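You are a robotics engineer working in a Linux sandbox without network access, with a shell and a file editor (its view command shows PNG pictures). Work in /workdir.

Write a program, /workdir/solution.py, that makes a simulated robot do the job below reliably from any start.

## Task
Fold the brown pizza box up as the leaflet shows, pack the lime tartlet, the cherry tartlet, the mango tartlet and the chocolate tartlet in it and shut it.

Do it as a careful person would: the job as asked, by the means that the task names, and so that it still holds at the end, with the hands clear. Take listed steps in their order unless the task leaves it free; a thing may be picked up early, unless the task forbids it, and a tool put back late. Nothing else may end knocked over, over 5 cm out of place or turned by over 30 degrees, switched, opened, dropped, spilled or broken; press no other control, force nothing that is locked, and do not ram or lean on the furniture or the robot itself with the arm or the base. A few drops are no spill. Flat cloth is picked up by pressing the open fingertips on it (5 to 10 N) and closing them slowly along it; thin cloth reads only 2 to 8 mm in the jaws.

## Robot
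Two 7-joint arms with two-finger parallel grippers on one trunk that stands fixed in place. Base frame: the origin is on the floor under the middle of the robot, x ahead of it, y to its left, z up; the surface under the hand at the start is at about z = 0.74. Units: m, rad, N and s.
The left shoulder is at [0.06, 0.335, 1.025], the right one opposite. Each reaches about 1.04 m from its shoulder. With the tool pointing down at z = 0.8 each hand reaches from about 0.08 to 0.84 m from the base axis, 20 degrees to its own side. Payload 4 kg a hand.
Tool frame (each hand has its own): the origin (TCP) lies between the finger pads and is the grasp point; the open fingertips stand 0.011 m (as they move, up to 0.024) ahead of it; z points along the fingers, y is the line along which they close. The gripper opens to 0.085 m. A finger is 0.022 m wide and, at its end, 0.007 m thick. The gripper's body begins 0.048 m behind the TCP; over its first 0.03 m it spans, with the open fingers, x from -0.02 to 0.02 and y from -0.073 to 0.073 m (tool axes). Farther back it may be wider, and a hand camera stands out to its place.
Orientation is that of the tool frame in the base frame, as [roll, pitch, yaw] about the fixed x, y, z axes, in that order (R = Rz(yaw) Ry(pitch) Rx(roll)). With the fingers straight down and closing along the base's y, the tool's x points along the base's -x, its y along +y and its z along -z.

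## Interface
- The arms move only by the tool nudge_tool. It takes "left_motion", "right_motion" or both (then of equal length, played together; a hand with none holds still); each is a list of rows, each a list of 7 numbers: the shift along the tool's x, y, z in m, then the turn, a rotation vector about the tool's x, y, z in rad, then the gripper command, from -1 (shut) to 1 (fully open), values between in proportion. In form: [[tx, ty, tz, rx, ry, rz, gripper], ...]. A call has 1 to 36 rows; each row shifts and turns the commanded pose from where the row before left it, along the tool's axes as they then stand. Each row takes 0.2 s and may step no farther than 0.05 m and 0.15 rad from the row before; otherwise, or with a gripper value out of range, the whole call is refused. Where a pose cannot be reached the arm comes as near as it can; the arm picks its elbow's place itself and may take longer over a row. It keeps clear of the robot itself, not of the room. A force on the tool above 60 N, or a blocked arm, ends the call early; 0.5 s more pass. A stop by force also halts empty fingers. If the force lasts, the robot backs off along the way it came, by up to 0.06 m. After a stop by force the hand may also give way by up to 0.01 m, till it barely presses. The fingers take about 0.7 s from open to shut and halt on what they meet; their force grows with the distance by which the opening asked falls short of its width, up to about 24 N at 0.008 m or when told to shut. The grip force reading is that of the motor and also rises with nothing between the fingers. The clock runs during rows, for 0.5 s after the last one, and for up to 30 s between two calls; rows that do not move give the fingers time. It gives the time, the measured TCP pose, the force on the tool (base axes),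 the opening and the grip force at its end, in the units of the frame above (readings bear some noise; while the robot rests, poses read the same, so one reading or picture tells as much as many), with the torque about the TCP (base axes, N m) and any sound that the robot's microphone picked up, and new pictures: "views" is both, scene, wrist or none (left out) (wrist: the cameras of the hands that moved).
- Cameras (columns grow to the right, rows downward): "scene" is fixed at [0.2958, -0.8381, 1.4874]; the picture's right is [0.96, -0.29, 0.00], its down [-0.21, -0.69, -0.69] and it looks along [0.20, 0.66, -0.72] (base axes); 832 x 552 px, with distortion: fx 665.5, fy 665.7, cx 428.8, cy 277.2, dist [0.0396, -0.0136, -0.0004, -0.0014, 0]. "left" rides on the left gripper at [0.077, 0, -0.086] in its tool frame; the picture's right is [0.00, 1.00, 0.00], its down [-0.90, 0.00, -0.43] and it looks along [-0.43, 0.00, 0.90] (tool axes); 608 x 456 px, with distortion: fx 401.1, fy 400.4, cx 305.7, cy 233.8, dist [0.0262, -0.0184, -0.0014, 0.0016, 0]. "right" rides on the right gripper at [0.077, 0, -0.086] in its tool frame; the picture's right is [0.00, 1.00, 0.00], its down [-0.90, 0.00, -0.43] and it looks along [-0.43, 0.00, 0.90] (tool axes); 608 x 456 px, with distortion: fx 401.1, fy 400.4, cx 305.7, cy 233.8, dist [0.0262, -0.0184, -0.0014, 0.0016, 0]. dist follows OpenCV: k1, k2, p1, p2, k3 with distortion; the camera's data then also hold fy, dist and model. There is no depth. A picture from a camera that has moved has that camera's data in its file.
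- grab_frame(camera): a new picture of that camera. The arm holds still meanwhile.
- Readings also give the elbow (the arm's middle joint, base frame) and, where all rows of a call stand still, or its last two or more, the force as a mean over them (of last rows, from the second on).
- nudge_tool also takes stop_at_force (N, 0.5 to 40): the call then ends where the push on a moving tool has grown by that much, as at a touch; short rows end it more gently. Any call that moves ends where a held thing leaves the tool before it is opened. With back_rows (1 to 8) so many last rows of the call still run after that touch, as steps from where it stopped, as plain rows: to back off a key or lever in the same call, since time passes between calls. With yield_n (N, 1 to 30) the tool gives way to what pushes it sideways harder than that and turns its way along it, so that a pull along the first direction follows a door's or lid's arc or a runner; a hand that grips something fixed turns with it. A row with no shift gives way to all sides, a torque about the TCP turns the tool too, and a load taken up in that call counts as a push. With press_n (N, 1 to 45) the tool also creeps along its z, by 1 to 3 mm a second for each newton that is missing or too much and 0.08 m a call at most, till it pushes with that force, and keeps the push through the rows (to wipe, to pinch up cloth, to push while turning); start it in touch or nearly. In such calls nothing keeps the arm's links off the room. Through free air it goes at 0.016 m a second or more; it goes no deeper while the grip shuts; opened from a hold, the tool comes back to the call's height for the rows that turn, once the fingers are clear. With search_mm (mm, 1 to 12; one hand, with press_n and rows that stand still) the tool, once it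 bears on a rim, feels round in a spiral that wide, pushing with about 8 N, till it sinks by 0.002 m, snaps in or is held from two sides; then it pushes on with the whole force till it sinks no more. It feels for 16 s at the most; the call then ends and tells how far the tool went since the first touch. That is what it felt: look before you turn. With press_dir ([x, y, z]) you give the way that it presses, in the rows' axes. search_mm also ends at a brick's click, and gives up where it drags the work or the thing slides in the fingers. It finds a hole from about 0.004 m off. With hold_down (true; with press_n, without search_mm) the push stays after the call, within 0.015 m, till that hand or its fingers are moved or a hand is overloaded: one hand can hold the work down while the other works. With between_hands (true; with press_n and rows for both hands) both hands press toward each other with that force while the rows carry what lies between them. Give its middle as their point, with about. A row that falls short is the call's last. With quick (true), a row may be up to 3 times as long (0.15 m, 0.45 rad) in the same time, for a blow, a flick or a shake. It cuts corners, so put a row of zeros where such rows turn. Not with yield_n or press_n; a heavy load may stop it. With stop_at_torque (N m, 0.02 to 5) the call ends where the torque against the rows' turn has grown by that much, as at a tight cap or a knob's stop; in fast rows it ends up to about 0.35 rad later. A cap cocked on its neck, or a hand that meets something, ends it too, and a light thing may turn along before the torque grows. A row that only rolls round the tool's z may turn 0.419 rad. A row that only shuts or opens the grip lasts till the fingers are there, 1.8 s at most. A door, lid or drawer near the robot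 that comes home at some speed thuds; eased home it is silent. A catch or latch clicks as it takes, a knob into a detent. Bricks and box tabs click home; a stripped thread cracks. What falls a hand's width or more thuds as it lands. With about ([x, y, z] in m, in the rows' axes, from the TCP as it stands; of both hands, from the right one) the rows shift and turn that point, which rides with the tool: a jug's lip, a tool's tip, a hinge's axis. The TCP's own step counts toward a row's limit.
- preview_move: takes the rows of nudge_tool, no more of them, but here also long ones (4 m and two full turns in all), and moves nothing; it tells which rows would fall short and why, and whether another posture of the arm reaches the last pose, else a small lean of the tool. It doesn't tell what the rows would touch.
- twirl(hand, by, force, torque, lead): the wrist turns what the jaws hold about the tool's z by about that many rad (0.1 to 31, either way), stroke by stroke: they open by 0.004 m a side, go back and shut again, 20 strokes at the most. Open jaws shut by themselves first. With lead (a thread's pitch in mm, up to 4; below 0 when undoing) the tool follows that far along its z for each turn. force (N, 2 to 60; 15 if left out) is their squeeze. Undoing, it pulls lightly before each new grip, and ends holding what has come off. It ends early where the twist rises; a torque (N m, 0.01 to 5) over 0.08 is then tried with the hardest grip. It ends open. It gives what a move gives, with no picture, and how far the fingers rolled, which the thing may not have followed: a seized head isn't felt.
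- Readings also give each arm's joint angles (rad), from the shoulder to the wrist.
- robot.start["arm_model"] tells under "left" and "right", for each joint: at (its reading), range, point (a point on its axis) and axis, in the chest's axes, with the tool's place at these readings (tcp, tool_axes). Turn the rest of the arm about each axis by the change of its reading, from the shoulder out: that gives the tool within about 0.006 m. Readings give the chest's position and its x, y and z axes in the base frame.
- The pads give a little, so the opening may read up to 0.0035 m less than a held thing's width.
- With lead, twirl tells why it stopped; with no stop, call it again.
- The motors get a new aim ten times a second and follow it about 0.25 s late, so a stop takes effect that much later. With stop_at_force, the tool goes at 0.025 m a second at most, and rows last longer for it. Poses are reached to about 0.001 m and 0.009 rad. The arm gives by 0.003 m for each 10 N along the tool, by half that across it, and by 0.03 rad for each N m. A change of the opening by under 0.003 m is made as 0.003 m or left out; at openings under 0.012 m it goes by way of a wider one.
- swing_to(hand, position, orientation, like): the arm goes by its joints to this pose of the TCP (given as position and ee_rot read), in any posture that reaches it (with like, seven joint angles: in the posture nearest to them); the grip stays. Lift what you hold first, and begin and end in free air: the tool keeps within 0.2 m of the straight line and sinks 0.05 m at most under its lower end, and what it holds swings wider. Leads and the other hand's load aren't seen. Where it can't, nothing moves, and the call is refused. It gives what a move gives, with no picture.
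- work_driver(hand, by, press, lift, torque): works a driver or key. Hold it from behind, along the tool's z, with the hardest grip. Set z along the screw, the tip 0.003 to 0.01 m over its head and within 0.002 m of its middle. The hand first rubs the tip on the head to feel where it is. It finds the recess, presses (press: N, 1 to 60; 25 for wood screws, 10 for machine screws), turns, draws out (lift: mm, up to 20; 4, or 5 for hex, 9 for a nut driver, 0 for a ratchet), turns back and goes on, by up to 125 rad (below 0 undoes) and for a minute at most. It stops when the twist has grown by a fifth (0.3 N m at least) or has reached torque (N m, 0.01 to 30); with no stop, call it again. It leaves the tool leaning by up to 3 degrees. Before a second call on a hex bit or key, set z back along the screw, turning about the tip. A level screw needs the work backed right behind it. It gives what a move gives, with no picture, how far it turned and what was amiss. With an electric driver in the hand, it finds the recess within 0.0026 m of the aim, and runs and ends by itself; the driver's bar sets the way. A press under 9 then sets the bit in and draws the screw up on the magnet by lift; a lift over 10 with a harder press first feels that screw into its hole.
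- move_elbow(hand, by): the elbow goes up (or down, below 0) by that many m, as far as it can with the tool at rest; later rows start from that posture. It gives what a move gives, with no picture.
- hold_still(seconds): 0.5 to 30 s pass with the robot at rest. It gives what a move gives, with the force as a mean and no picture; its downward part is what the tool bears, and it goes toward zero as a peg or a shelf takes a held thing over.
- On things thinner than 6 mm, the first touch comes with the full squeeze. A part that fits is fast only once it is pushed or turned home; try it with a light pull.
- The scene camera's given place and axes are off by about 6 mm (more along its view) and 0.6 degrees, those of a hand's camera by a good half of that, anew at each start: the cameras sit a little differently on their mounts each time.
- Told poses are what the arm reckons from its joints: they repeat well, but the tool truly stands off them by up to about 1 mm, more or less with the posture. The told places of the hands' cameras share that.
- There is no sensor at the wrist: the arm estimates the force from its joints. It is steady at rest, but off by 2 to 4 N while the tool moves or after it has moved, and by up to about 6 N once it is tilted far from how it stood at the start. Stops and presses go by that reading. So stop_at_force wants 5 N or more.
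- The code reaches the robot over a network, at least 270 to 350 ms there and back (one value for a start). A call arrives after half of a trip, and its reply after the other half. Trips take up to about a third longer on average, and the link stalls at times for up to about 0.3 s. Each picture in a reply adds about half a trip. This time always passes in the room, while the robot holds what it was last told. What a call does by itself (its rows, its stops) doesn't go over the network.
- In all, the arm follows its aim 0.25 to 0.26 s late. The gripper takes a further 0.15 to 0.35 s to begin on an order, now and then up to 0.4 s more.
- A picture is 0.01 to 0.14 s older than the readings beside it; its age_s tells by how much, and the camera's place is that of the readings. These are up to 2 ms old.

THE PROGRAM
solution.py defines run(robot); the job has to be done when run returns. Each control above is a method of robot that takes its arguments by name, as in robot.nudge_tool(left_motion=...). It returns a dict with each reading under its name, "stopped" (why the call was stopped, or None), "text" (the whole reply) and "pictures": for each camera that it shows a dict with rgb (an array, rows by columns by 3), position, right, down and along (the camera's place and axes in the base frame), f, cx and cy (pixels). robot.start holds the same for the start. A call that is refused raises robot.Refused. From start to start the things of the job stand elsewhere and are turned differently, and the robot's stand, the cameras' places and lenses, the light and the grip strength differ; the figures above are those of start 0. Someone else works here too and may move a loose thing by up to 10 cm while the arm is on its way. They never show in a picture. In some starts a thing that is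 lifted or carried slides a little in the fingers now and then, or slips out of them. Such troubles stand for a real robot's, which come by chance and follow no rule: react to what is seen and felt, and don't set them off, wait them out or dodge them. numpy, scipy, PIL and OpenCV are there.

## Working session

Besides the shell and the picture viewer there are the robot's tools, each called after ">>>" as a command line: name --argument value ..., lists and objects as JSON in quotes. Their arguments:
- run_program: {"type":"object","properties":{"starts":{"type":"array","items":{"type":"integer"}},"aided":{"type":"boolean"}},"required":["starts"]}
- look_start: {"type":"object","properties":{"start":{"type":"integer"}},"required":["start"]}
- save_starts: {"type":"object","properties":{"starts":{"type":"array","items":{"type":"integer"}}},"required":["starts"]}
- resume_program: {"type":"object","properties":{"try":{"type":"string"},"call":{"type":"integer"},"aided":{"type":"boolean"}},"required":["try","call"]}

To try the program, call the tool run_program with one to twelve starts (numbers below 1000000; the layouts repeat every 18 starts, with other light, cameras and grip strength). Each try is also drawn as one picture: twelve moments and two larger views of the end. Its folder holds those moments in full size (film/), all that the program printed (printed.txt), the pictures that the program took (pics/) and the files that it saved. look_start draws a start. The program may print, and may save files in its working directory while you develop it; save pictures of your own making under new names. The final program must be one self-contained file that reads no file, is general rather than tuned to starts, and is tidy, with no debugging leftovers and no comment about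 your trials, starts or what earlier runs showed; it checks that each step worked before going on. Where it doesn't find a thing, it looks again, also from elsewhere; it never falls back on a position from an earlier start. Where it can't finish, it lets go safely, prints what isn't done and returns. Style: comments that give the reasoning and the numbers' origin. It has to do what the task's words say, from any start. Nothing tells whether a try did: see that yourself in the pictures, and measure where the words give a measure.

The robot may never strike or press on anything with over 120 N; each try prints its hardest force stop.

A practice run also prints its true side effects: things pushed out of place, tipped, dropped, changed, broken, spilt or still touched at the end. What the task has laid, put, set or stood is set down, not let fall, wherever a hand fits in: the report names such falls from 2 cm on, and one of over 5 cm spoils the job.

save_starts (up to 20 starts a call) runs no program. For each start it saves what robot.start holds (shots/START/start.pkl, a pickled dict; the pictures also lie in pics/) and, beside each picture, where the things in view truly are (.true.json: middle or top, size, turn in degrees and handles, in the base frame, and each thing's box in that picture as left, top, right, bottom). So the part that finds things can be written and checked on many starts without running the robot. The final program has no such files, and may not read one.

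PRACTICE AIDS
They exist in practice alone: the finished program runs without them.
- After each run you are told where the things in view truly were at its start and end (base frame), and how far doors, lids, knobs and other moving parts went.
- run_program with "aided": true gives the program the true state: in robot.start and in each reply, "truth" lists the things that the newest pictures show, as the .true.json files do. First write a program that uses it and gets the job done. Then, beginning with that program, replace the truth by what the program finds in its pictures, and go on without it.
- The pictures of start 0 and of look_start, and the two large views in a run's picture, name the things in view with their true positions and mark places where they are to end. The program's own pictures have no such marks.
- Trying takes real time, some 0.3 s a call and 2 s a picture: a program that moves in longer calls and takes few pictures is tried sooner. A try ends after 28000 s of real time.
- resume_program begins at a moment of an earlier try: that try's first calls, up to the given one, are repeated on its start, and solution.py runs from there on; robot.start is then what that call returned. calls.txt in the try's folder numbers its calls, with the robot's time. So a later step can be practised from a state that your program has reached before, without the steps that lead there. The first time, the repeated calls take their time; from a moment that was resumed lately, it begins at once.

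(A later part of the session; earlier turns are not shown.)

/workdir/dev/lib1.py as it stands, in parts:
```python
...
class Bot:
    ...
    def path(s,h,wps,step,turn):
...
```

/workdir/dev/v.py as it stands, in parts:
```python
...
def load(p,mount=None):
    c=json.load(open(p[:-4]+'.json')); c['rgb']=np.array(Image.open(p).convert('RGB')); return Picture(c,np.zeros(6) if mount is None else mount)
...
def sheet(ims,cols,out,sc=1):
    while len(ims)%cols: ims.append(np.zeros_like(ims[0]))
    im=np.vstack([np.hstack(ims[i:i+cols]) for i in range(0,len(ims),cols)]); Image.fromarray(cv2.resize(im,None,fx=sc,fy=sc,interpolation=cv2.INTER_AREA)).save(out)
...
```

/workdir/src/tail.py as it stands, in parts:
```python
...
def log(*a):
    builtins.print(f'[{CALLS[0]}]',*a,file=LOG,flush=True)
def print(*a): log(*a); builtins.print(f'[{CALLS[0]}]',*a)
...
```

```bash
cd /workdir; ls runs/072_start27/pics | grep png | tr '\n' ' '; echo; cat dev/mont.py; cat runs/072_start27/printed.txt | cut -c1-200 | tail -20; ls shots/9 shots/9/pics; cat shots/9/pics/*scene*.true.json | head -c 3000
```

```text
000_left.png 000_right.png 000_scene.png 001_left.png 001_right.png 002_left.png 002_right.png 004_left.png 004_right.png 006_left.png 006_right.png 012_left.png 012_right.png 017_left.png 017_right.png 040_left.png 040_right.png 061_left.png 061_right.png 075_left.png 075_right.png 088_left.png 088_right.png 113_left.png 113_right.png 131_left.png 131_right.png 148_left.png 148_right.png 164_left.png 164_right.png 168_left.png 168_right.png 181_left.png 181_right.png 184_left.png 196_right.png 207_left.png 219_right.png 223_left.png 223_right.png 224_left.png 224_right.png 226_left.png 226_right.png 227_left.png 227_right.png 229_left.png 229_right.png 231_left.png 231_right.png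 233_left.png 233_right.png 234_left.png 234_right.png 236_left.png 236_right.png 237_left.png 237_right.png 239_left.png 239_right.png 240_left.png 240_right.png 242_left.png 242_right.png 243_left.png 243_right.png 
import sys,glob
from PIL import Image, ImageDraw
# usage: mont.py out cols scale files...
out,cols,sc=sys.argv[1],int(sys.argv[2]),float(sys.argv[3]); fs=sys.argv[4:]
ims=[Image.open(f).convert('RGB') for f in fs]
W=int(max(i.width for i in ims)*sc);H=int(max(i.height for i in ims)*sc)
im=Image.new('RGB',(W*cols,H*((len(fs)+cols-1)//cols)))
for i,(f,a) in enumerate(zip(fs,ims)):
    a=a.resize((int(a.width*sc),int(a.height*sc)),Image.LANCZOS); ImageDraw.Draw(a).text((3,3),f.split('/')[-1],fill=(255,255,0))
    im.paste(a,((i%cols)*W,(i//cols)*H))
im.save(out)
[178]   trouble: a move ended early (stopped in row 1 (right hand): the force on the tool changed by as much as was asked; the commanded pose now lies on the row's line, as far along as the tool got)
[181]   trouble: the box does not look as it should
[184]   trouble: the box does not look as it should
[187]   trouble: the box does not look as it should
[190]   trouble: the box does not look as it should
[193]   trouble: the box does not look as it should
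[196]   trouble: the box does not look as it should
[199]   trouble: the box does not look as it should
[199] FAILED 12 pack the tartlets
shots/9:
pics
start.pkl

shots/9/pics:
000_left.json
000_left.png
000_left.true.json
000_right.json
000_right.png
000_right.true.json
000_scene.json
000_scene.png
000_scene.true.json
{"time_s": 0.0, "things": [{"name": "brown pizza box", "centre": [0.576, 0.066, 0.741], "size": [0.183, 0.193, 0.003], "yaw": 13.0, "tilt": 0, "foot_top_z": [0.74, 0.743], "box": [252, 257, 448, 394]}, {"name": "lime tartlet", "centre": [0.535, 0.48, 0.755], "size": [0.054, 0.054, 0.03], "yaw": -8.0, "tilt": 0, "foot_top_z": [0.74, 0.77], "box": [187, 169, 220, 194]}, {"name": "brown pizza box inside", "top": [0.576, 0.067, 0.743], "size": [0.156, 0.156], "yaw": 13.0}, {"name": "cherry tartlet", "centre": [0.663, -0.296, 0.755], "size": [0.054, 0.054, 0.03], "yaw": 88.0, "tilt": 0, "foot_top_z": [0.74, 0.77], "box": [557, 444, 608, 491]}, {"name": "mango tartlet", "centre": [0.738, 0.47, 0.755], "size": [0.054, 0.054, 0.03], "yaw": 67.0, "tilt": 0, "foot_top_z": [0.74, 0.77]}, {"name": "chocolate tartlet", "centre": [0.745, -0.199, 0.755], "size": [0.054, 0.054, 0.03], "yaw": 108.0, "tilt": 0, "foot_top_z": [0.74, 0.77], "box": [553, 361, 599, 400]}, {"name": "brown pizza box lid flap", "centre": [0.5, 0.397, 0.741], "handles": [[0.498, 0.406, 0.741]], "moves": "turns", "axis": [0.97, 0.22, 0.0], "pivot": [0.504, 0.38, 0.741], "now": 0.0, "shut_open": [90.0, 0.0], "box": [159, 194, 252, 245]}, {"name": "brown pizza box left front ear", "centre": [0.493, -0.077, 0.741], "handles": [[0.506, -0.095, 0.741]], "moves": "turns", "axis": [-0.97, -0.22, 0.0], "pivot": [0.486, -0.051, 0.741], "now": 0.0, "shut_open": [90.0, 0.0], "box": [321, 393, 376, 432]}, {"name":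 "brown pizza box lid", "centre": [0.524, 0.291, 0.741], "moves": "turns", "axis": [0.97, 0.22, 0.0], "pivot": [0.545, 0.202, 0.741], "now": 0.0, "shut_open": [90.0, 0.0], "box": [162, 198, 329, 303]}, {"name": "brown pizza box inner wall", "centre": [0.613, -0.098, 0.741], "handles": [[0.616, -0.11, 0.741]], "moves": "turns", "axis": [-0.97, -0.22, 0.0], "pivot": [0.608, -0.077, 0.741], "now": 0.0, "shut_open": [90.0, 0.0], "box": [378, 335, 496, 431]}, {"name": "brown pizza box wall top", "centre": [0.608, -0.074, 0.741], "moves": "turns", "axis": [-0.97, -0.22, 0.0], "pivot": [0.607, -0.07, 0.741], "now": 0.0, "shut_open": [90.0, 0.0], "box": [375, 333, 473, 413]}, {"name": "brown pizza box front wall", "centre": [0.602, -0.05, 0.741], "moves": "turns", "axis": [-0.97, -0.22, 0.0], "pivot": [0.597, -0.029, 0.741], "now": -0.0, "shut_open": [90.0, 0.0], "box": [349, 317, 472, 413]}, {"name": "brown pizza box left lid wing", "centre": [0.423, 0.271, 0.741], "handles": [[0.411, 0.278, 0.741]], "moves": "turns", "axis": [-0.22, 0.97, 0.0], "pivot": [0.44, 0.272, 0.741], "now": 0.0, "shut_open": [90.0, 0.0], "box": [149, 248, 233, 304]}, {"name": "brown pizza box right lid wing", "centre": [0.625, 0.317, 0.741], "handles": [[0.633, 0.329, 0.741]], "moves": "turns", "axis": [0.22, -0.97, 0.0], "pivot": [0.609, 0.311, 0.741], "now": 0.0, "shut_open": [90.0, 0.0], "box": [258, 196, 331, 244]}, {"name": "brown pizza box left side", "centre": [0.466, 0.04, 0.741], "moves": "turns", "axis": [-0.22, 0
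```

View /workdir/runs/072_start27/film.png

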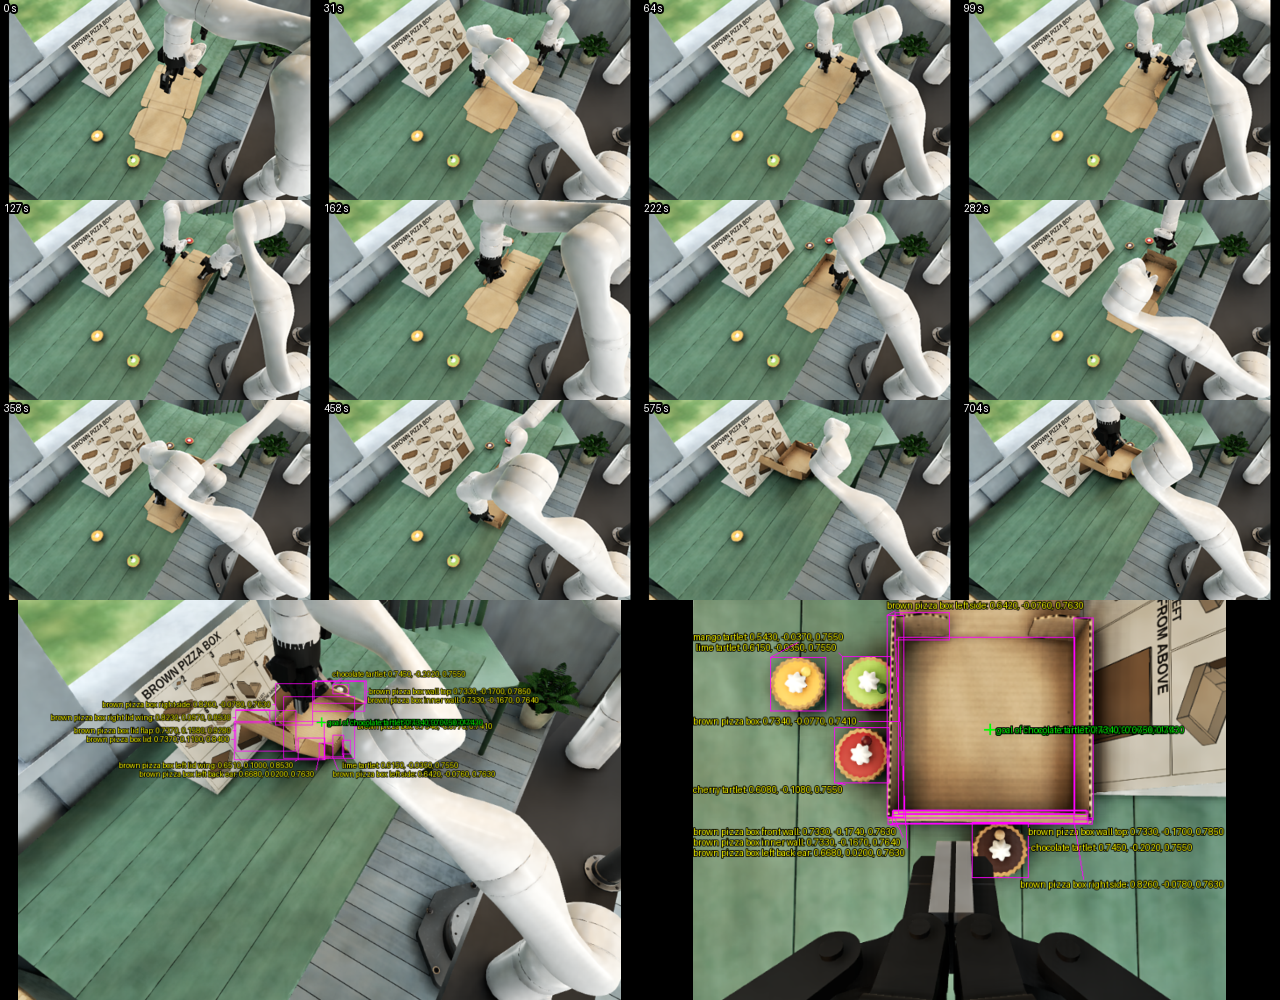

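```bash
cd /workdir; P=runs/072_start27; python3 dev/mont.py /tmp/m.png 3 0.7 $P/pics/168_left.png $P/pics/181_left.png $P/pics/181_right.png $P/pics/184_left.png $P/pics/196_right.png $P/film/10_575s.png; awk '/STEP 10/{f=1} /STEP 12/{f=0} f' $P/log.txt | cut -c1-200; sed -n 143,152p $P/calls.txt | cut -c1-200
```

```text
[127] STEP 10 slide the box back from the table's edge
[128] 481s slide_box<leave_edge:986 l[586.  170.2 111.5] F[ 0.7 -0.8 -1. ] r[593.3 -93.4 111.7] F[-0.6  1.2 -1.7]
[129] 488s slide_box<leave_edge:987 l[645.1 168.2  81.8] F[ 2.  -1.4  1.2] r[651.9 -95.4  82.6] F[-0.7  1.   0.2]
[130] 491s shoot<shoot_box:712 l[578.  186.5 229.5] F[1.8 1.4 0.6] r[ 579.3 -137.1  230.6] F[-1.   0.1  0.4]
[130]   refine 0.89 [579.4 -74.7   0.2] {}
[130]   LOOK box[579.4 -74.7   0.2] bias0.2 | 
[130] END 10 491s box[579.4 -74.7   0.2]
[130] STEP 11 raise the back wall
[131] 496s approach<raise_lid:1018 l[ -0.8 358.9 114.9] F[ 2.5  1.  -0.2] g25.9/0.0 r[ -0.4 -35.2 119.7] F[0.7 0.6 0.3]
[132] 498s approach<raise_lid:1019 l[  0.4 339.5  43.2] F[ 0.5 -0.5 -0.9] g25.9/0.0 r[  0.1 -35.   16.5] F[-0.4 -0.1  0.3]
[133] 500s raise_lid<attempt:1221 l[ -0.5 327.4  14.4] F[ 0.9  2.9 -0.8] g2.9/24.1 r[  0.2 -35.3   7.8] F[  0.8   1.7 -24.4]
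[134] 505s raise_lid<attempt:1222 l[  0.2 206.5 202.1] F[ 2.3 -4.2  2. ] g3.2/23.9 r[  0.3 -35.    7.8] F[  0.6   1.4 -24.2]
[135] 510s raise_lid<attempt:1223 l[  0.7 206.5 202.1] F[ 1.3 -4.3  1.7] g3.2/24.1 r[  0.4 -35.1   7.8] F[  0.5   1.5 -24.5]
[136] 515s raise_lid<attempt:1224 l[  0.3 303.2 139. ] F[2.4 0.3 0.8] g25.9/0.1 r[  0.3 -35.1   7.8] F[ -0.2   1.1 -24.2]
[137] 524s raise_lid<attempt:1229 l[  0.8 151.1  63.2] F[ 1.5 -1.6 -0.7] r[  0.2 -35.2   7.8] F[  0.    1.2 -24.5]
[138] 527s raise_lid<attempt:1232 l[ 0.1 77.2 78.5] F[ 0.8 -4.4  0.8] r[  0.2 -35.3   7.8] F[  0.1   1.5 -24.3]
[139] 534s raise_lid<attempt:1234 l[ 0.  76.8 78.5] F[ 0.9 -4.   0.8] r[  0.2 -35.5   7.8] F[  0.2   1.7 -24.5]
[140] 537s raise_lid<attempt:1235 l[  0.5 156.3  63.1] F[1.7 0.5 0.7] r[  0.2 -35.5   7.8] F[  0.3   1.7 -24.5]
[141] 540s raise_lid<attempt:1238 l[  0.5 346.5 203.4] F[-0.2 -0.6 -0.8] r[  0.1 -35.7 108. ] F[0.1 0.3 0.4]
[142] 544s shoot<shoot_box:712 l[579.1 132.7 319.8] F[ 0.  -0.2 -0.2] r[ 580.2 -204.2  240.5] F[ 1.   0.6 -0.1]
[142]   refine 0.96 [579.5 -75.9  -0.2] {'back': np.float64(47.4), 'lid': np.float64(10.3)}
[142]   LOOK box[579.5 -75.9  -0.2] back=47.4/None lid=10.3/None bias0.2 | 
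[142] END 11 544s box[579.5 -75.9  -0.2] back=47.4/None lid=10.3/None
143 549.0 s nudge_tool
144 553.7 s nudge_tool
145 555.7 s nudge_tool
146 558.5 s nudge_tool
147 561.9 s nudge_tool
148 563.5 s hold_still
149 571.6 s nudge_tool
150 572.6 s nudge_tool
151 574.9 s nudge_tool
152 576.9 s nudge_tool
```

View /tmp/m.png

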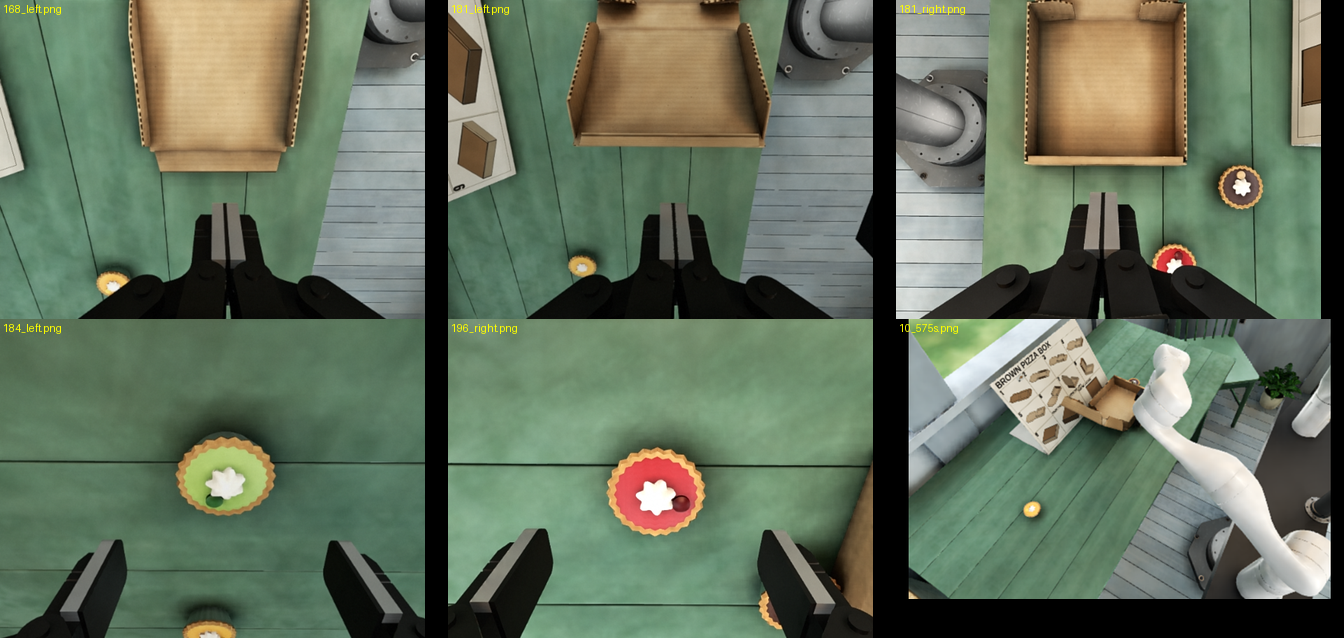

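```bash
cd /workdir; for d in runs/07[012]_start*; do n=$(grep -c "carry<" $d/log.txt); s=$(grep "carry<" $d/log.txt | grep -c stopped); echo "== $d carries $n stops $s"; grep -B1 -A3 "carry<.*stopped" $d/log.txt | cut -c1-250 | sed -e 's/the commanded pose.*//' ; done 2>/dev/null | head -120
```

```text
== runs/070_start1 carries 0 stops 0
== runs/070_start11 carries 0 stops 0
== runs/070_start13 carries 0 stops 0
== runs/070_start7 carries 0 stops 0
== runs/071_start0 carries 12 stops 0
== runs/071_start1 carries 9 stops 0
== runs/071_start11 carries 8 stops 1
[144] 538s carry<pack_one:846 l[430.5 430.5 259.8] F[-0.4 -0.2 -0.6] r[587.9  33.5  57.9] F[1.7 2.8 3. ] g51.2/1.9
[145] 540s carry<pack_one:853 l[430.5 430.4 259.7] F[-0.4 -0.2 -0.6] r[587.9  33.5   9.6] F[ 0.5  1.6 -0.8] g51.2/2.2 stopped in row 7 (right hand): the held thing left the tool; 
[146] 542s let_go<carry:873 l[430.5 430.4 259.7] F[-0.4 -0.2 -0.4] r[588.   33.7   8.8] F[-0.3  1.5  0.2] g62.8/0.0
[147] 544s let_go<carry:874 l[430.5 430.4 259.7] F[-0.4 -0.4 -0.7] r[588.1  33.6  73.9] F[2.7 3.4 1.8] g62.8/0.0
[148] 548s pick<pack_one:801 l[430.6 430.2 259.7] F[-0.1 -0.6 -1.1] r[ 430.1 -430.7  259.4] F[1.  1.3 0.2] g62.8/0.1
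== runs/071_start3 carries 12 stops 0
== runs/072_start20 carries 9 stops 0
== runs/072_start22 carries 12 stops 0
== runs/072_start23 carries 15 stops 2
[170] 620s pick<pack_one:853 l[610.1 504.3   6.4] F[ 0.3 -2.   1.8] g51.5/3.2 r[ 430.6 -430.4  260.9] F[ 1.1  0.7 -0.5]
[171] 623s carry<pack_one:875 l[488.4 272.7  17.4] F[ 0.2 -1.  -2.6] g50.0/0.6 r[ 430.6 -430.3  260.9] F[ 1.3  0.6 -0.6] stopped in row 15 (left hand): the held thing left the tool; 
[172] 625s let_go<carry:902 l[488.2 272.3  17.5] F[ 0.9 -2.  -1.1] g63.4/0.1 r[ 430.6 -430.4  260.9] F[ 1.3  0.6 -0.6]
[173] 627s let_go<carry:903 l[488.  272.1  83.2] F[ 0.9 -1.6 -1. ] g63.4/0.0 r[ 430.6 -430.3  260.9] F[ 1.5  0.8 -0.5]
[173]   trouble: a move ended early (stopped in row 15 (left hand): the held thing left the tool; 
--
[212] 746s pick<pack_one:853 l[431.3 431.2 260.7] F[ 0.7 -0.4 -2.3] g63.4/0.1 r[ 735.1 -275.1    3.7] F[ 2.6  0.2 -0.7] g52.6/3.6
[213] 749s carry<pack_one:875 l[431.2 431.4 260.7] F[ 0.4 -1.6 -2.4] g63.4/0.1 r[ 548.  -219.    56.3] F[ 1.  -0.4 -0.1] g50.4/0.0 stopped in row 15 (right hand): the held thing left the tool; 
[214] 751s let_go<carry:902 l[431.2 431.2 260.7] F[ 0.5 -1.8 -2.2] g63.4/0.0 r[ 548.3 -219.1   56.2] F[0.5 0.  0.2] g63.4/0.0
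[215] 754s let_go<carry:903 l[431.2 431.2 260.7] F[ 0.3 -1.9 -2.2] g63.4/0.0 r[ 547.9 -219.3  121.1] F[ 0.4 -1.2  0. ] g63.4/0.1
[215]   trouble: a move ended early (stopped in row 15 (right hand): the held thing left the tool; 
== runs/072_start24 carries 10 stops 0
== runs/072_start26 carries 9 stops 1
[173] 630s pick<pack_one:853 l[430.3 431.1 259.9] F[ 0.   3.  -0.1] g62.7/0.0 r[ 606.2 -471.9    4.2] F[ 0.3  1.  -0.8] g52.8/6.5
[174] 634s carry<pack_one:875 l[430.3 431.1 259.9] F[-0.2  2.9 -0.4] g62.7/0.1 r[ 499.5 -249.1   55.5] F[1.3 0.4 0.9] g49.0/0.1 stopped in row 17 (right hand): the held thing left the tool; 
[175] 636s let_go<carry:902 l[430.3 431.  259.9] F[ 0.   3.  -0.2] g62.7/0.1 r[ 499.5 -248.9   55.5] F[1.  0.8 0.4] g63.1/0.0
[176] 637s let_go<carry:903 l[430.3 431.  259.9] F[ 0.   2.9 -0.5] g62.7/0.0 r[ 499.5 -248.5  121.1] F[0.4 0.  0.9] g63.1/0.1
[176]   trouble: a move ended early (stopped in row 17 (right hand): the held thing left the tool; 
== runs/072_start27 carries 8 stops 0
== runs/072_start28 carries 2 stops 0
== runs/072_start30 carries 5 stops 1
[186] 686s pick<pack_one:853 l[430.  431.2 259.9] F[ 0.3  0.5 -1.2] g62.8/0.0 r[ 438.7 -380.6    3.7] F[0.4 0.2 0.9] g51.6/2.3
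[187] 691s carry<pack_one:875 l[429.9 431.4 260. ] F[-2.   0.7 -1.6] g62.8/0.0 r[ 615.4 -141.    55.2] F[ 0.  -0.7 -0.1] g49.9/0.0 stopped in row 22 (right hand): the held thing left the tool; 
[188] 693s let_go<carry:902 l[429.9 431.5 260. ] F[-2.1  0.7 -1.6] g62.8/0.1 r[ 615.7 -141.1   55.6] F[ 0.2 -0.4 -1. ] g63.1/0.1
[189] 695s let_go<carry:903 l[429.9 431.4 260. ] F[-2.1  0.6 -1.6] g62.8/0.0 r[ 616.1 -142.   121.7] F[ 0.3 -1.3  1.4] g63.1/0.1
[189]   trouble: a move ended early (stopped in row 22 (right hand): the held thing left the tool; 
```

```bash
cd /workdir; python3 - <<'E'
import glob,re,numpy as np
for f in sorted(glob.glob('runs/*/log.txt')):
    prev=None; step=None; out=[]
    for l in open(f):
        m=re.match(r'\[(\d+)\] STEP (\d+)',l)
        if m: step=int(m.group(2))
        m=re.search(r'LOOK box\[\s*([-\d.]+)\s+([-\d.]+)\s+([-\d.]+)',l)
        if m:
            p=np.array(list(map(float,m.groups())))
            if prev is not None and np.linalg.norm(p[:2]-prev[:2])>15 and step not in(1,10): out.append(f'step{step} {prev}->{p}')
            prev=p
    if out: print(f,out[:3])
E
```

```text
runs/064_start5/log.txt ['step4 [ 5.243e+02 -7.670e+01  4.000e-01]->[526.8 -53.4  -2.2]']
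runs/065_start5/log.txt ['stepNone [600.9 111.1  35.5]->[584.8  20.5  16.5]', 'stepNone [584.8  20.5  16.5]->[ 5.452e+02 -7.390e+01  3.000e-01]', 'stepNone [ 5.452e+02 -7.390e+01  3.000e-01]->[524.  -74.8   1. ]']
runs/072_start27/log.txt ['step12 [ 5.795e+02 -7.590e+01 -2.000e-01]->[733.7 -64.6  -1. ]']
```

```bash
cd /workdir; for d in runs/07[12]_start* runs/06[0-9]_start*; do grep -H "shoot<pick" $d/log.txt 2>/dev/null | awk -F'[][]' '{print $1,$2}' | awk '{n=$NF; if(n==p+1) print $0; p=n}'; done | head; grep -l "was not where" runs/*/log.txt; P=runs/072_start28; python3 dev/mont.py /tmp/m.png 3 0.7 $P/pics/001_left.png $P/pics/002_left.png $P/pics/004_left.png $P/pics/001_right.png $P/pics/002_right.png $P/pics/004_right.png
```

```text
runs/071_start1/log.txt: 168
runs/071_start11/log.txt: 139
runs/072_start23/log.txt: 220
runs/072_start26/log.txt: 181
runs/072_start30/log.txt: 171
runs/072_start30/log.txt: 172
runs/064_start15/log.txt: 6
runs/071_start11/log.txt
```

View /tmp/m.png

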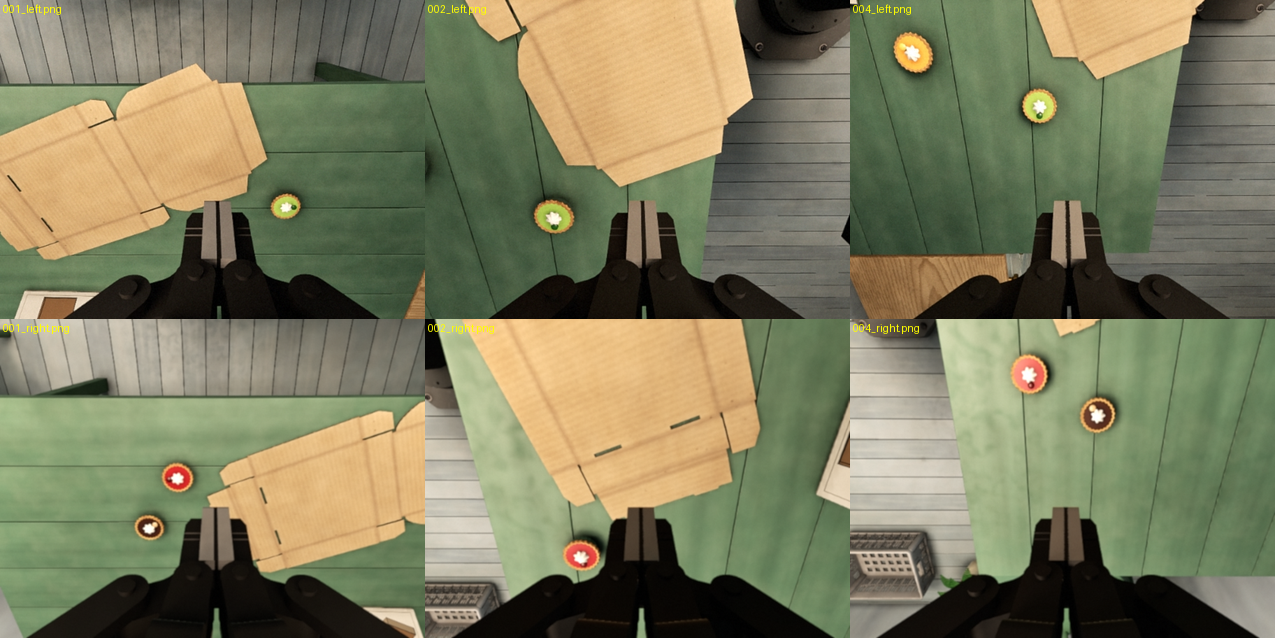

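```bash
cd /workdir; cat dev/v.py; grep -n "refine\|TABLE\|trouble" runs/072_start30/log.txt | cut -c1-150 | head -70; ls runs/072_start30/pics | grep png | tr '\n' ' '
```

```text
import sys,json,time,glob
sys.path.insert(0,'/workdir/dev')
exec(''.join(open(f'/workdir/src/p{i}.py').read() for i in (1,2,3)))
from PIL import Image
np.set_printoptions(precision=1,suppress=True,linewidth=170)
def load(p,mount=None):
    c=json.load(open(p[:-4]+'.json')); c['rgb']=np.array(Image.open(p).convert('RGB')); return Picture(c,np.zeros(6) if mount is None else mount)
def draw(p,box,reach=4):
    im=np.array(p.data['rgb']).copy(); im[~p.clear]//=2
    pts=rim(box)[0]; index,face,normal,found=match_edges(p,box,reach); px=p.project(pts[face,index]); e=found-np.sum(px*normal,1)
    for q,n,d in zip(px,normal,e):
        c=(255,0,0) if not abs(d)<2 else (0,0,255)
        cv2.circle(im,tuple(np.rint(q*16).astype(int)),20,c,-1,cv2.LINE_AA,4)
        if np.isfinite(d): cv2.line(im,tuple(np.rint(q*16).astype(int)),tuple(np.rint((q+n*d*10)*16).astype(int)),(255,255,255),1,cv2.LINE_AA,4)
    return im
def sheet(ims,cols,out,sc=1):
    while len(ims)%cols: ims.append(np.zeros_like(ims[0]))
    im=np.vstack([np.hstack(ims[i:i+cols]) for i in range(0,len(ims),cols)]); Image.fromarray(cv2.resize(im,None,fx=sc,fy=sc,interpolation=cv2.INTER_AREA)).save(out)
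def true_pose(T):
    # panel centres along the box's axis give the yaw more finely than the rounded figure
    c=in_mm(T['box']['centre']); yaw=T['box']['yaw']
    if 'lid flap' in T and 'inner wall' in T and abs(T['lid flap']['now'])<1 and abs(T['inner wall']['now'])<1:
        d=in_mm(T['lid flap']['pivot'])-in_mm(T['inner wall']['pivot']); yaw=np.degrees(np.arctan2(-d[0],d[1]))
    return vec(c[0],c[1],(yaw+90)%180-90)
4:[2]   refine 0.32 [576.2 -30.3 -14.2] {}
5:[2]   refine 0.81 [579.  -32.1 -13.9] {}
6:[2]   trouble: the blank was not found
10:[5]   refine 0.33 [575.5 -33.8 -14.2] {}
11:[5]   refine 0.85 [578.9 -32.2 -13.9] {}
12:[5]   trouble: the blank was not found
16:[8]   refine 0.21 [580.3 -32.6 -13.2] {}
17:[8]   refine 0.84 [579.2 -31.9 -13.8] {}
18:[8]   trouble: the blank was not found
22:[11]   refine 0.31 [576.1 -33.6 -14.2] {}
23:[11]   refine 0.87 [579.2 -32.2 -13.8] {}
26:[12] TABLE 419.0 {'mango': array([439.8, 303.8,   0. ]), 'lime': array([674.6, 384. ,   0. ]), 'cherry': array([ 437.4, -380. ,    0. ]), 'chocolat
39:[23]   refine 0.88 [579.  -32.3 -13.9] {}
45:[27]   refine 0.89 [528.2 -73.5  -0.8] {}
65:[43]   refine 0.87 [528.  -73.3  -0.9] {'near side': np.float64(85.1)}
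84:[58]   refine 0.77 [526.1 -73.5  -0.9] {'far side': np.float64(86.8)}
98:[68]   refine 0.92 [526.  -73.3  -0.9] {'near front ear': np.float64(74.8), 'far front ear': np.float64(78.6), 'near side': np.float64(83.2), 'far 
112:[78]   refine 0.94 [526.  -73.4  -0.9] {'near back ear': np.float64(83.0), 'far back ear': np.float64(83.0), 'near side': np.float64(83.7), 'far s
137:[99]   refine 0.88 [525.6 -72.8  -0.7] {'front': np.float64(95.2)}
156:[114]   refine 0.76 [525.5 -78.2  -0.5] {'near wing': np.float64(93.6)}
175:[129]   refine 0.78 [524.3 -78.7  -0.4] {'far wing': np.float64(93.2)}
193:[143]   refine 0.90 [523.7 -80.5  -0.5] {'flap': np.float64(52.5)}
195:[143]   trouble: the flap stands at 52 degrees
198:[145]   refine 0.91 [523.6 -80.4  -0.5] {'flap': np.float64(52.3)}
208:[153]   refine 0.88 [523.4 -74.2  -0.4] {'flap': np.float64(80.7)}
215:[156]   refine 0.72 [579.4 -76.3   0.3] {}
231:[168]   refine 0.92 [579.2 -77.7  -0.1] {'back': np.float64(46.7), 'lid': np.float64(10.3)}
256:[189]   trouble: a move ended early (stopped in row 22 (right hand): the held thing left the tool; the commanded pose is now the measured one)
259:[191]   refine 0.68 [579.2 -72.1   0.1] {}
261:[192]   refine 0.64 [579.1 -71.5   0.1] {}
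263:[192]   trouble: the box does not look as it should
266:[194]   refine 0.65 [579.1 -71.5   0.1] {}
268:[195]   refine 0.62 [579.1 -71.5   0.1] {}
270:[195]   trouble: the box does not look as it should
273:[197]   refine 0.65 [579.  -71.6   0.1] {}
275:[198]   refine 0.62 [579.2 -71.2   0.2] {}
277:[198]   trouble: the box does not look as it should
280:[200]   refine 0.63 [579.1 -71.5   0.1] {}
282:[201]   refine 0.63 [579.1 -71.3   0.1] {}
284:[201]   trouble: the box does not look as it should
287:[203]   refine 0.67 [579.1 -71.7   0. ] {}
289:[204]   refine 0.62 [579.2 -71.2   0.1] {}
291:[204]   trouble: the box does not look as it should
294:[206]   refine 0.66 [579.1 -71.8   0.1] {}
296:[207]   refine 0.64 [579.1 -71.5   0.1] {}
298:[207]   trouble: the box does not look as it should
301:[209]   refine 0.62 [579.1 -71.8  -0. ] {}
303:[210]   refine 0.65 [579.2 -71.8   0. ] {}
305:[210]   trouble: the box does not look as it should
000_left.png 000_right.png 000_scene.png 001_left.png 001_right.png 002_left.png 002_right.png 005_left.png 005_right.png 007_left.png 007_right.png 010_left.png 010_right.png 012_left.png 012_right.png 015_left.png 015_right.png 017_left.png 017_right.png 019_left.png 019_right.png 022_left.png 034_left.png 034_right.png 040_left.png 040_right.png 062_left.png 062_right.png 082_left.png 082_right.png 095_left.png 095_right.png 108_left.png 108_right.png 133_left.png 133_right.png 150_left.png 150_right.png 167_left.png 167_right.png 183_left.png 183_right.png 185_left.png 185_right.png 194_left.png 194_right.png 197_left.png 197_right.png 211_left.png 211_right.png 213_left.png 214_left.png 215_left.png 226_right.png 236_left.png 236_right.png 237_left.png 237_right.png 239_left.png 239_right.png 240_left.png 240_right.png 242_left.png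 242_right.png 243_left.png 243_right.png 245_left.png 245_right.png 246_left.png 246_right.png 248_left.png 248_right.png 249_left.png 249_right.png 252_left.png 252_right.png 253_left.png 253_right.png 255_left.png 255_right.png 256_left.png 256_right.png 
```

```bash
cd /workdir; sed -n 26,27p runs/072_start30/log.txt | cut -c1-500; cat > dev/t5.py <<'E'
import sys; sys.path.insert(0,'dev'); from v import *
ims=[]
for f in sys.argv[1:]:
    p=load(f); im=np.array(p.data['rgb']); m=im//3; m[p.table]=(0,140,0); m[p.card]=(230,160,60); m[~p.clear]=0
    ims+= [im,m]
sheet(ims,4,'/tmp/m.png',0.55)
E
P=runs/072_start30/pics; python3 dev/t5.py $P/001_left.png $P/001_right.png $P/002_left.png $P/002_right.png $P/183_left.png $P/183_right.png $P/236_left.png $P/236_right.png
```

```text
[12] TABLE 419.0 {'mango': array([439.8, 303.8,   0. ]), 'lime': array([674.6, 384. ,   0. ]), 'cherry': array([ 437.4, -380. ,    0. ]), 'chocolate': array([ 606.7, -449.8,    0. ])} {'left': array([-0.2,  3.2, -3.8, -3.3,  1.9, -3.2]), 'right': array([-3.4,  1.8,  1.1,  1.9, -5.2,  0.3])}
[12] STEP 1 slide the blank into reach
```

View /tmp/m.png

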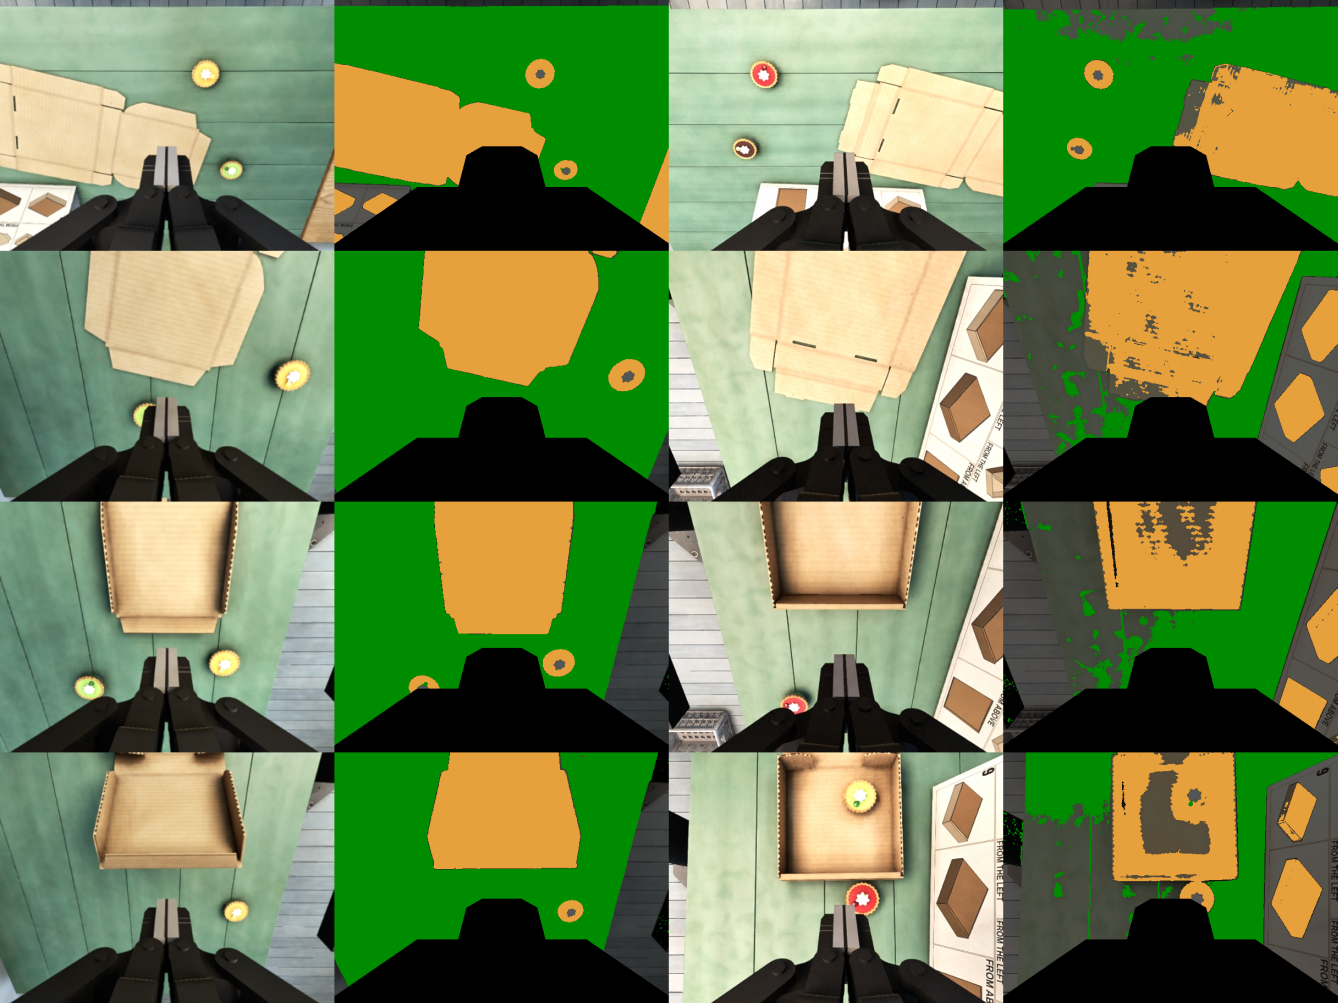

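>>> save_starts --starts '[100,101,102,103,104,105,106,107,108,109,110,111,112,113,114,115,116,117,118,119]'

```text
shots/100: start.pkl, pics/000_scene.true.json, pics/000_right.true.json, pics/000_left.true.json
shots/101: start.pkl, pics/000_scene.true.json, pics/000_right.true.json, pics/000_left.true.json
shots/102: start.pkl, pics/000_scene.true.json, pics/000_right.true.json, pics/000_left.true.json
shots/103: start.pkl, pics/000_scene.true.json, pics/000_right.true.json, pics/000_left.true.json
shots/104: start.pkl, pics/000_scene.true.json, pics/000_right.true.json, pics/000_left.true.json
shots/105: start.pkl, pics/000_scene.true.json, pics/000_right.true.json, pics/000_left.true.json
shots/106: start.pkl, pics/000_scene.true.json, pics/000_right.true.json, pics/000_left.true.json
shots/107: start.pkl, pics/000_scene.true.json, pics/000_right.true.json, pics/000_left.true.json
shots/108: start.pkl, pics/000_scene.true.json, pics/000_right.true.json, pics/000_left.true.json
shots/109: start.pkl, pics/000_scene.true.json, pics/000_right.true.json, pics/000_left.true.json
shots/110: start.pkl, pics/000_scene.true.json, pics/000_right.true.json, pics/000_left.true.json
shots/111: start.pkl, pics/000_scene.true.json, pics/000_right.true.json, pics/000_left.true.json
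shots/112: start.pkl, pics/000_scene.true.json, pics/000_right.true.json, pics/000_left.true.json
shots/113: start.pkl, pics/000_scene.true.json, pics/000_right.true.json, pics/000_left.true.json
shots/114: start.pkl, pics/000_scene.true.json, pics/000_right.true.json, pics/000_left.true.json
shots/115: start.pkl, pics/000_scene.true.json, pics/000_right.true.json, pics/000_left.true.json
shots/116: start.pkl, pics/000_scene.true.json, pics/000_right.true.json, pics/000_left.true.json
shots/117: start.pkl, pics/000_scene.true.json, pics/000_right.true.json, pics/000_left.true.json
shots/118: start.pkl, pics/000_scene.true.json, pics/000_right.true.json, pics/000_left.true.json
shots/119: start.pkl, pics/000_scene.true.json, pics/000_right.true.json, pics/000_left.true.json
```

>>> save_starts --starts '[120,121,122,123,124,125,126,127,128,129,130,131,132,133,134,135,136,137,138,139]'

```text
shots/120: start.pkl, pics/000_scene.true.json, pics/000_right.true.json, pics/000_left.true.json
shots/121: start.pkl, pics/000_scene.true.json, pics/000_right.true.json, pics/000_left.true.json
shots/122: start.pkl, pics/000_scene.true.json, pics/000_right.true.json, pics/000_left.true.json
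shots/123: start.pkl, pics/000_scene.true.json, pics/000_right.true.json, pics/000_left.true.json
shots/124: start.pkl, pics/000_scene.true.json, pics/000_right.true.json, pics/000_left.true.json
shots/125: start.pkl, pics/000_scene.true.json, pics/000_right.true.json, pics/000_left.true.json
shots/126: start.pkl, pics/000_scene.true.json, pics/000_right.true.json, pics/000_left.true.json
shots/127: start.pkl, pics/000_scene.true.json, pics/000_right.true.json, pics/000_left.true.json
shots/128: start.pkl, pics/000_scene.true.json, pics/000_right.true.json, pics/000_left.true.json
shots/129: start.pkl, pics/000_scene.true.json, pics/000_right.true.json, pics/000_left.true.json
shots/130: start.pkl, pics/000_scene.true.json, pics/000_right.true.json, pics/000_left.true.json
shots/131: start.pkl, pics/000_scene.true.json, pics/000_right.true.json, pics/000_left.true.json
shots/132: start.pkl, pics/000_scene.true.json, pics/000_right.true.json, pics/000_left.true.json
shots/133: start.pkl, pics/000_scene.true.json, pics/000_right.true.json, pics/000_left.true.json
shots/134: start.pkl, pics/000_scene.true.json, pics/000_right.true.json, pics/000_left.true.json
shots/135: start.pkl, pics/000_scene.true.json, pics/000_right.true.json, pics/000_left.true.json
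shots/136: start.pkl, pics/000_scene.true.json, pics/000_right.true.json, pics/000_left.true.json
shots/137: start.pkl, pics/000_scene.true.json, pics/000_right.true.json, pics/000_left.true.json
shots/138: start.pkl, pics/000_scene.true.json, pics/000_right.true.json, pics/000_left.true.json
shots/139: start.pkl, pics/000_scene.true.json, pics/000_right.true.json, pics/000_left.true.json
```

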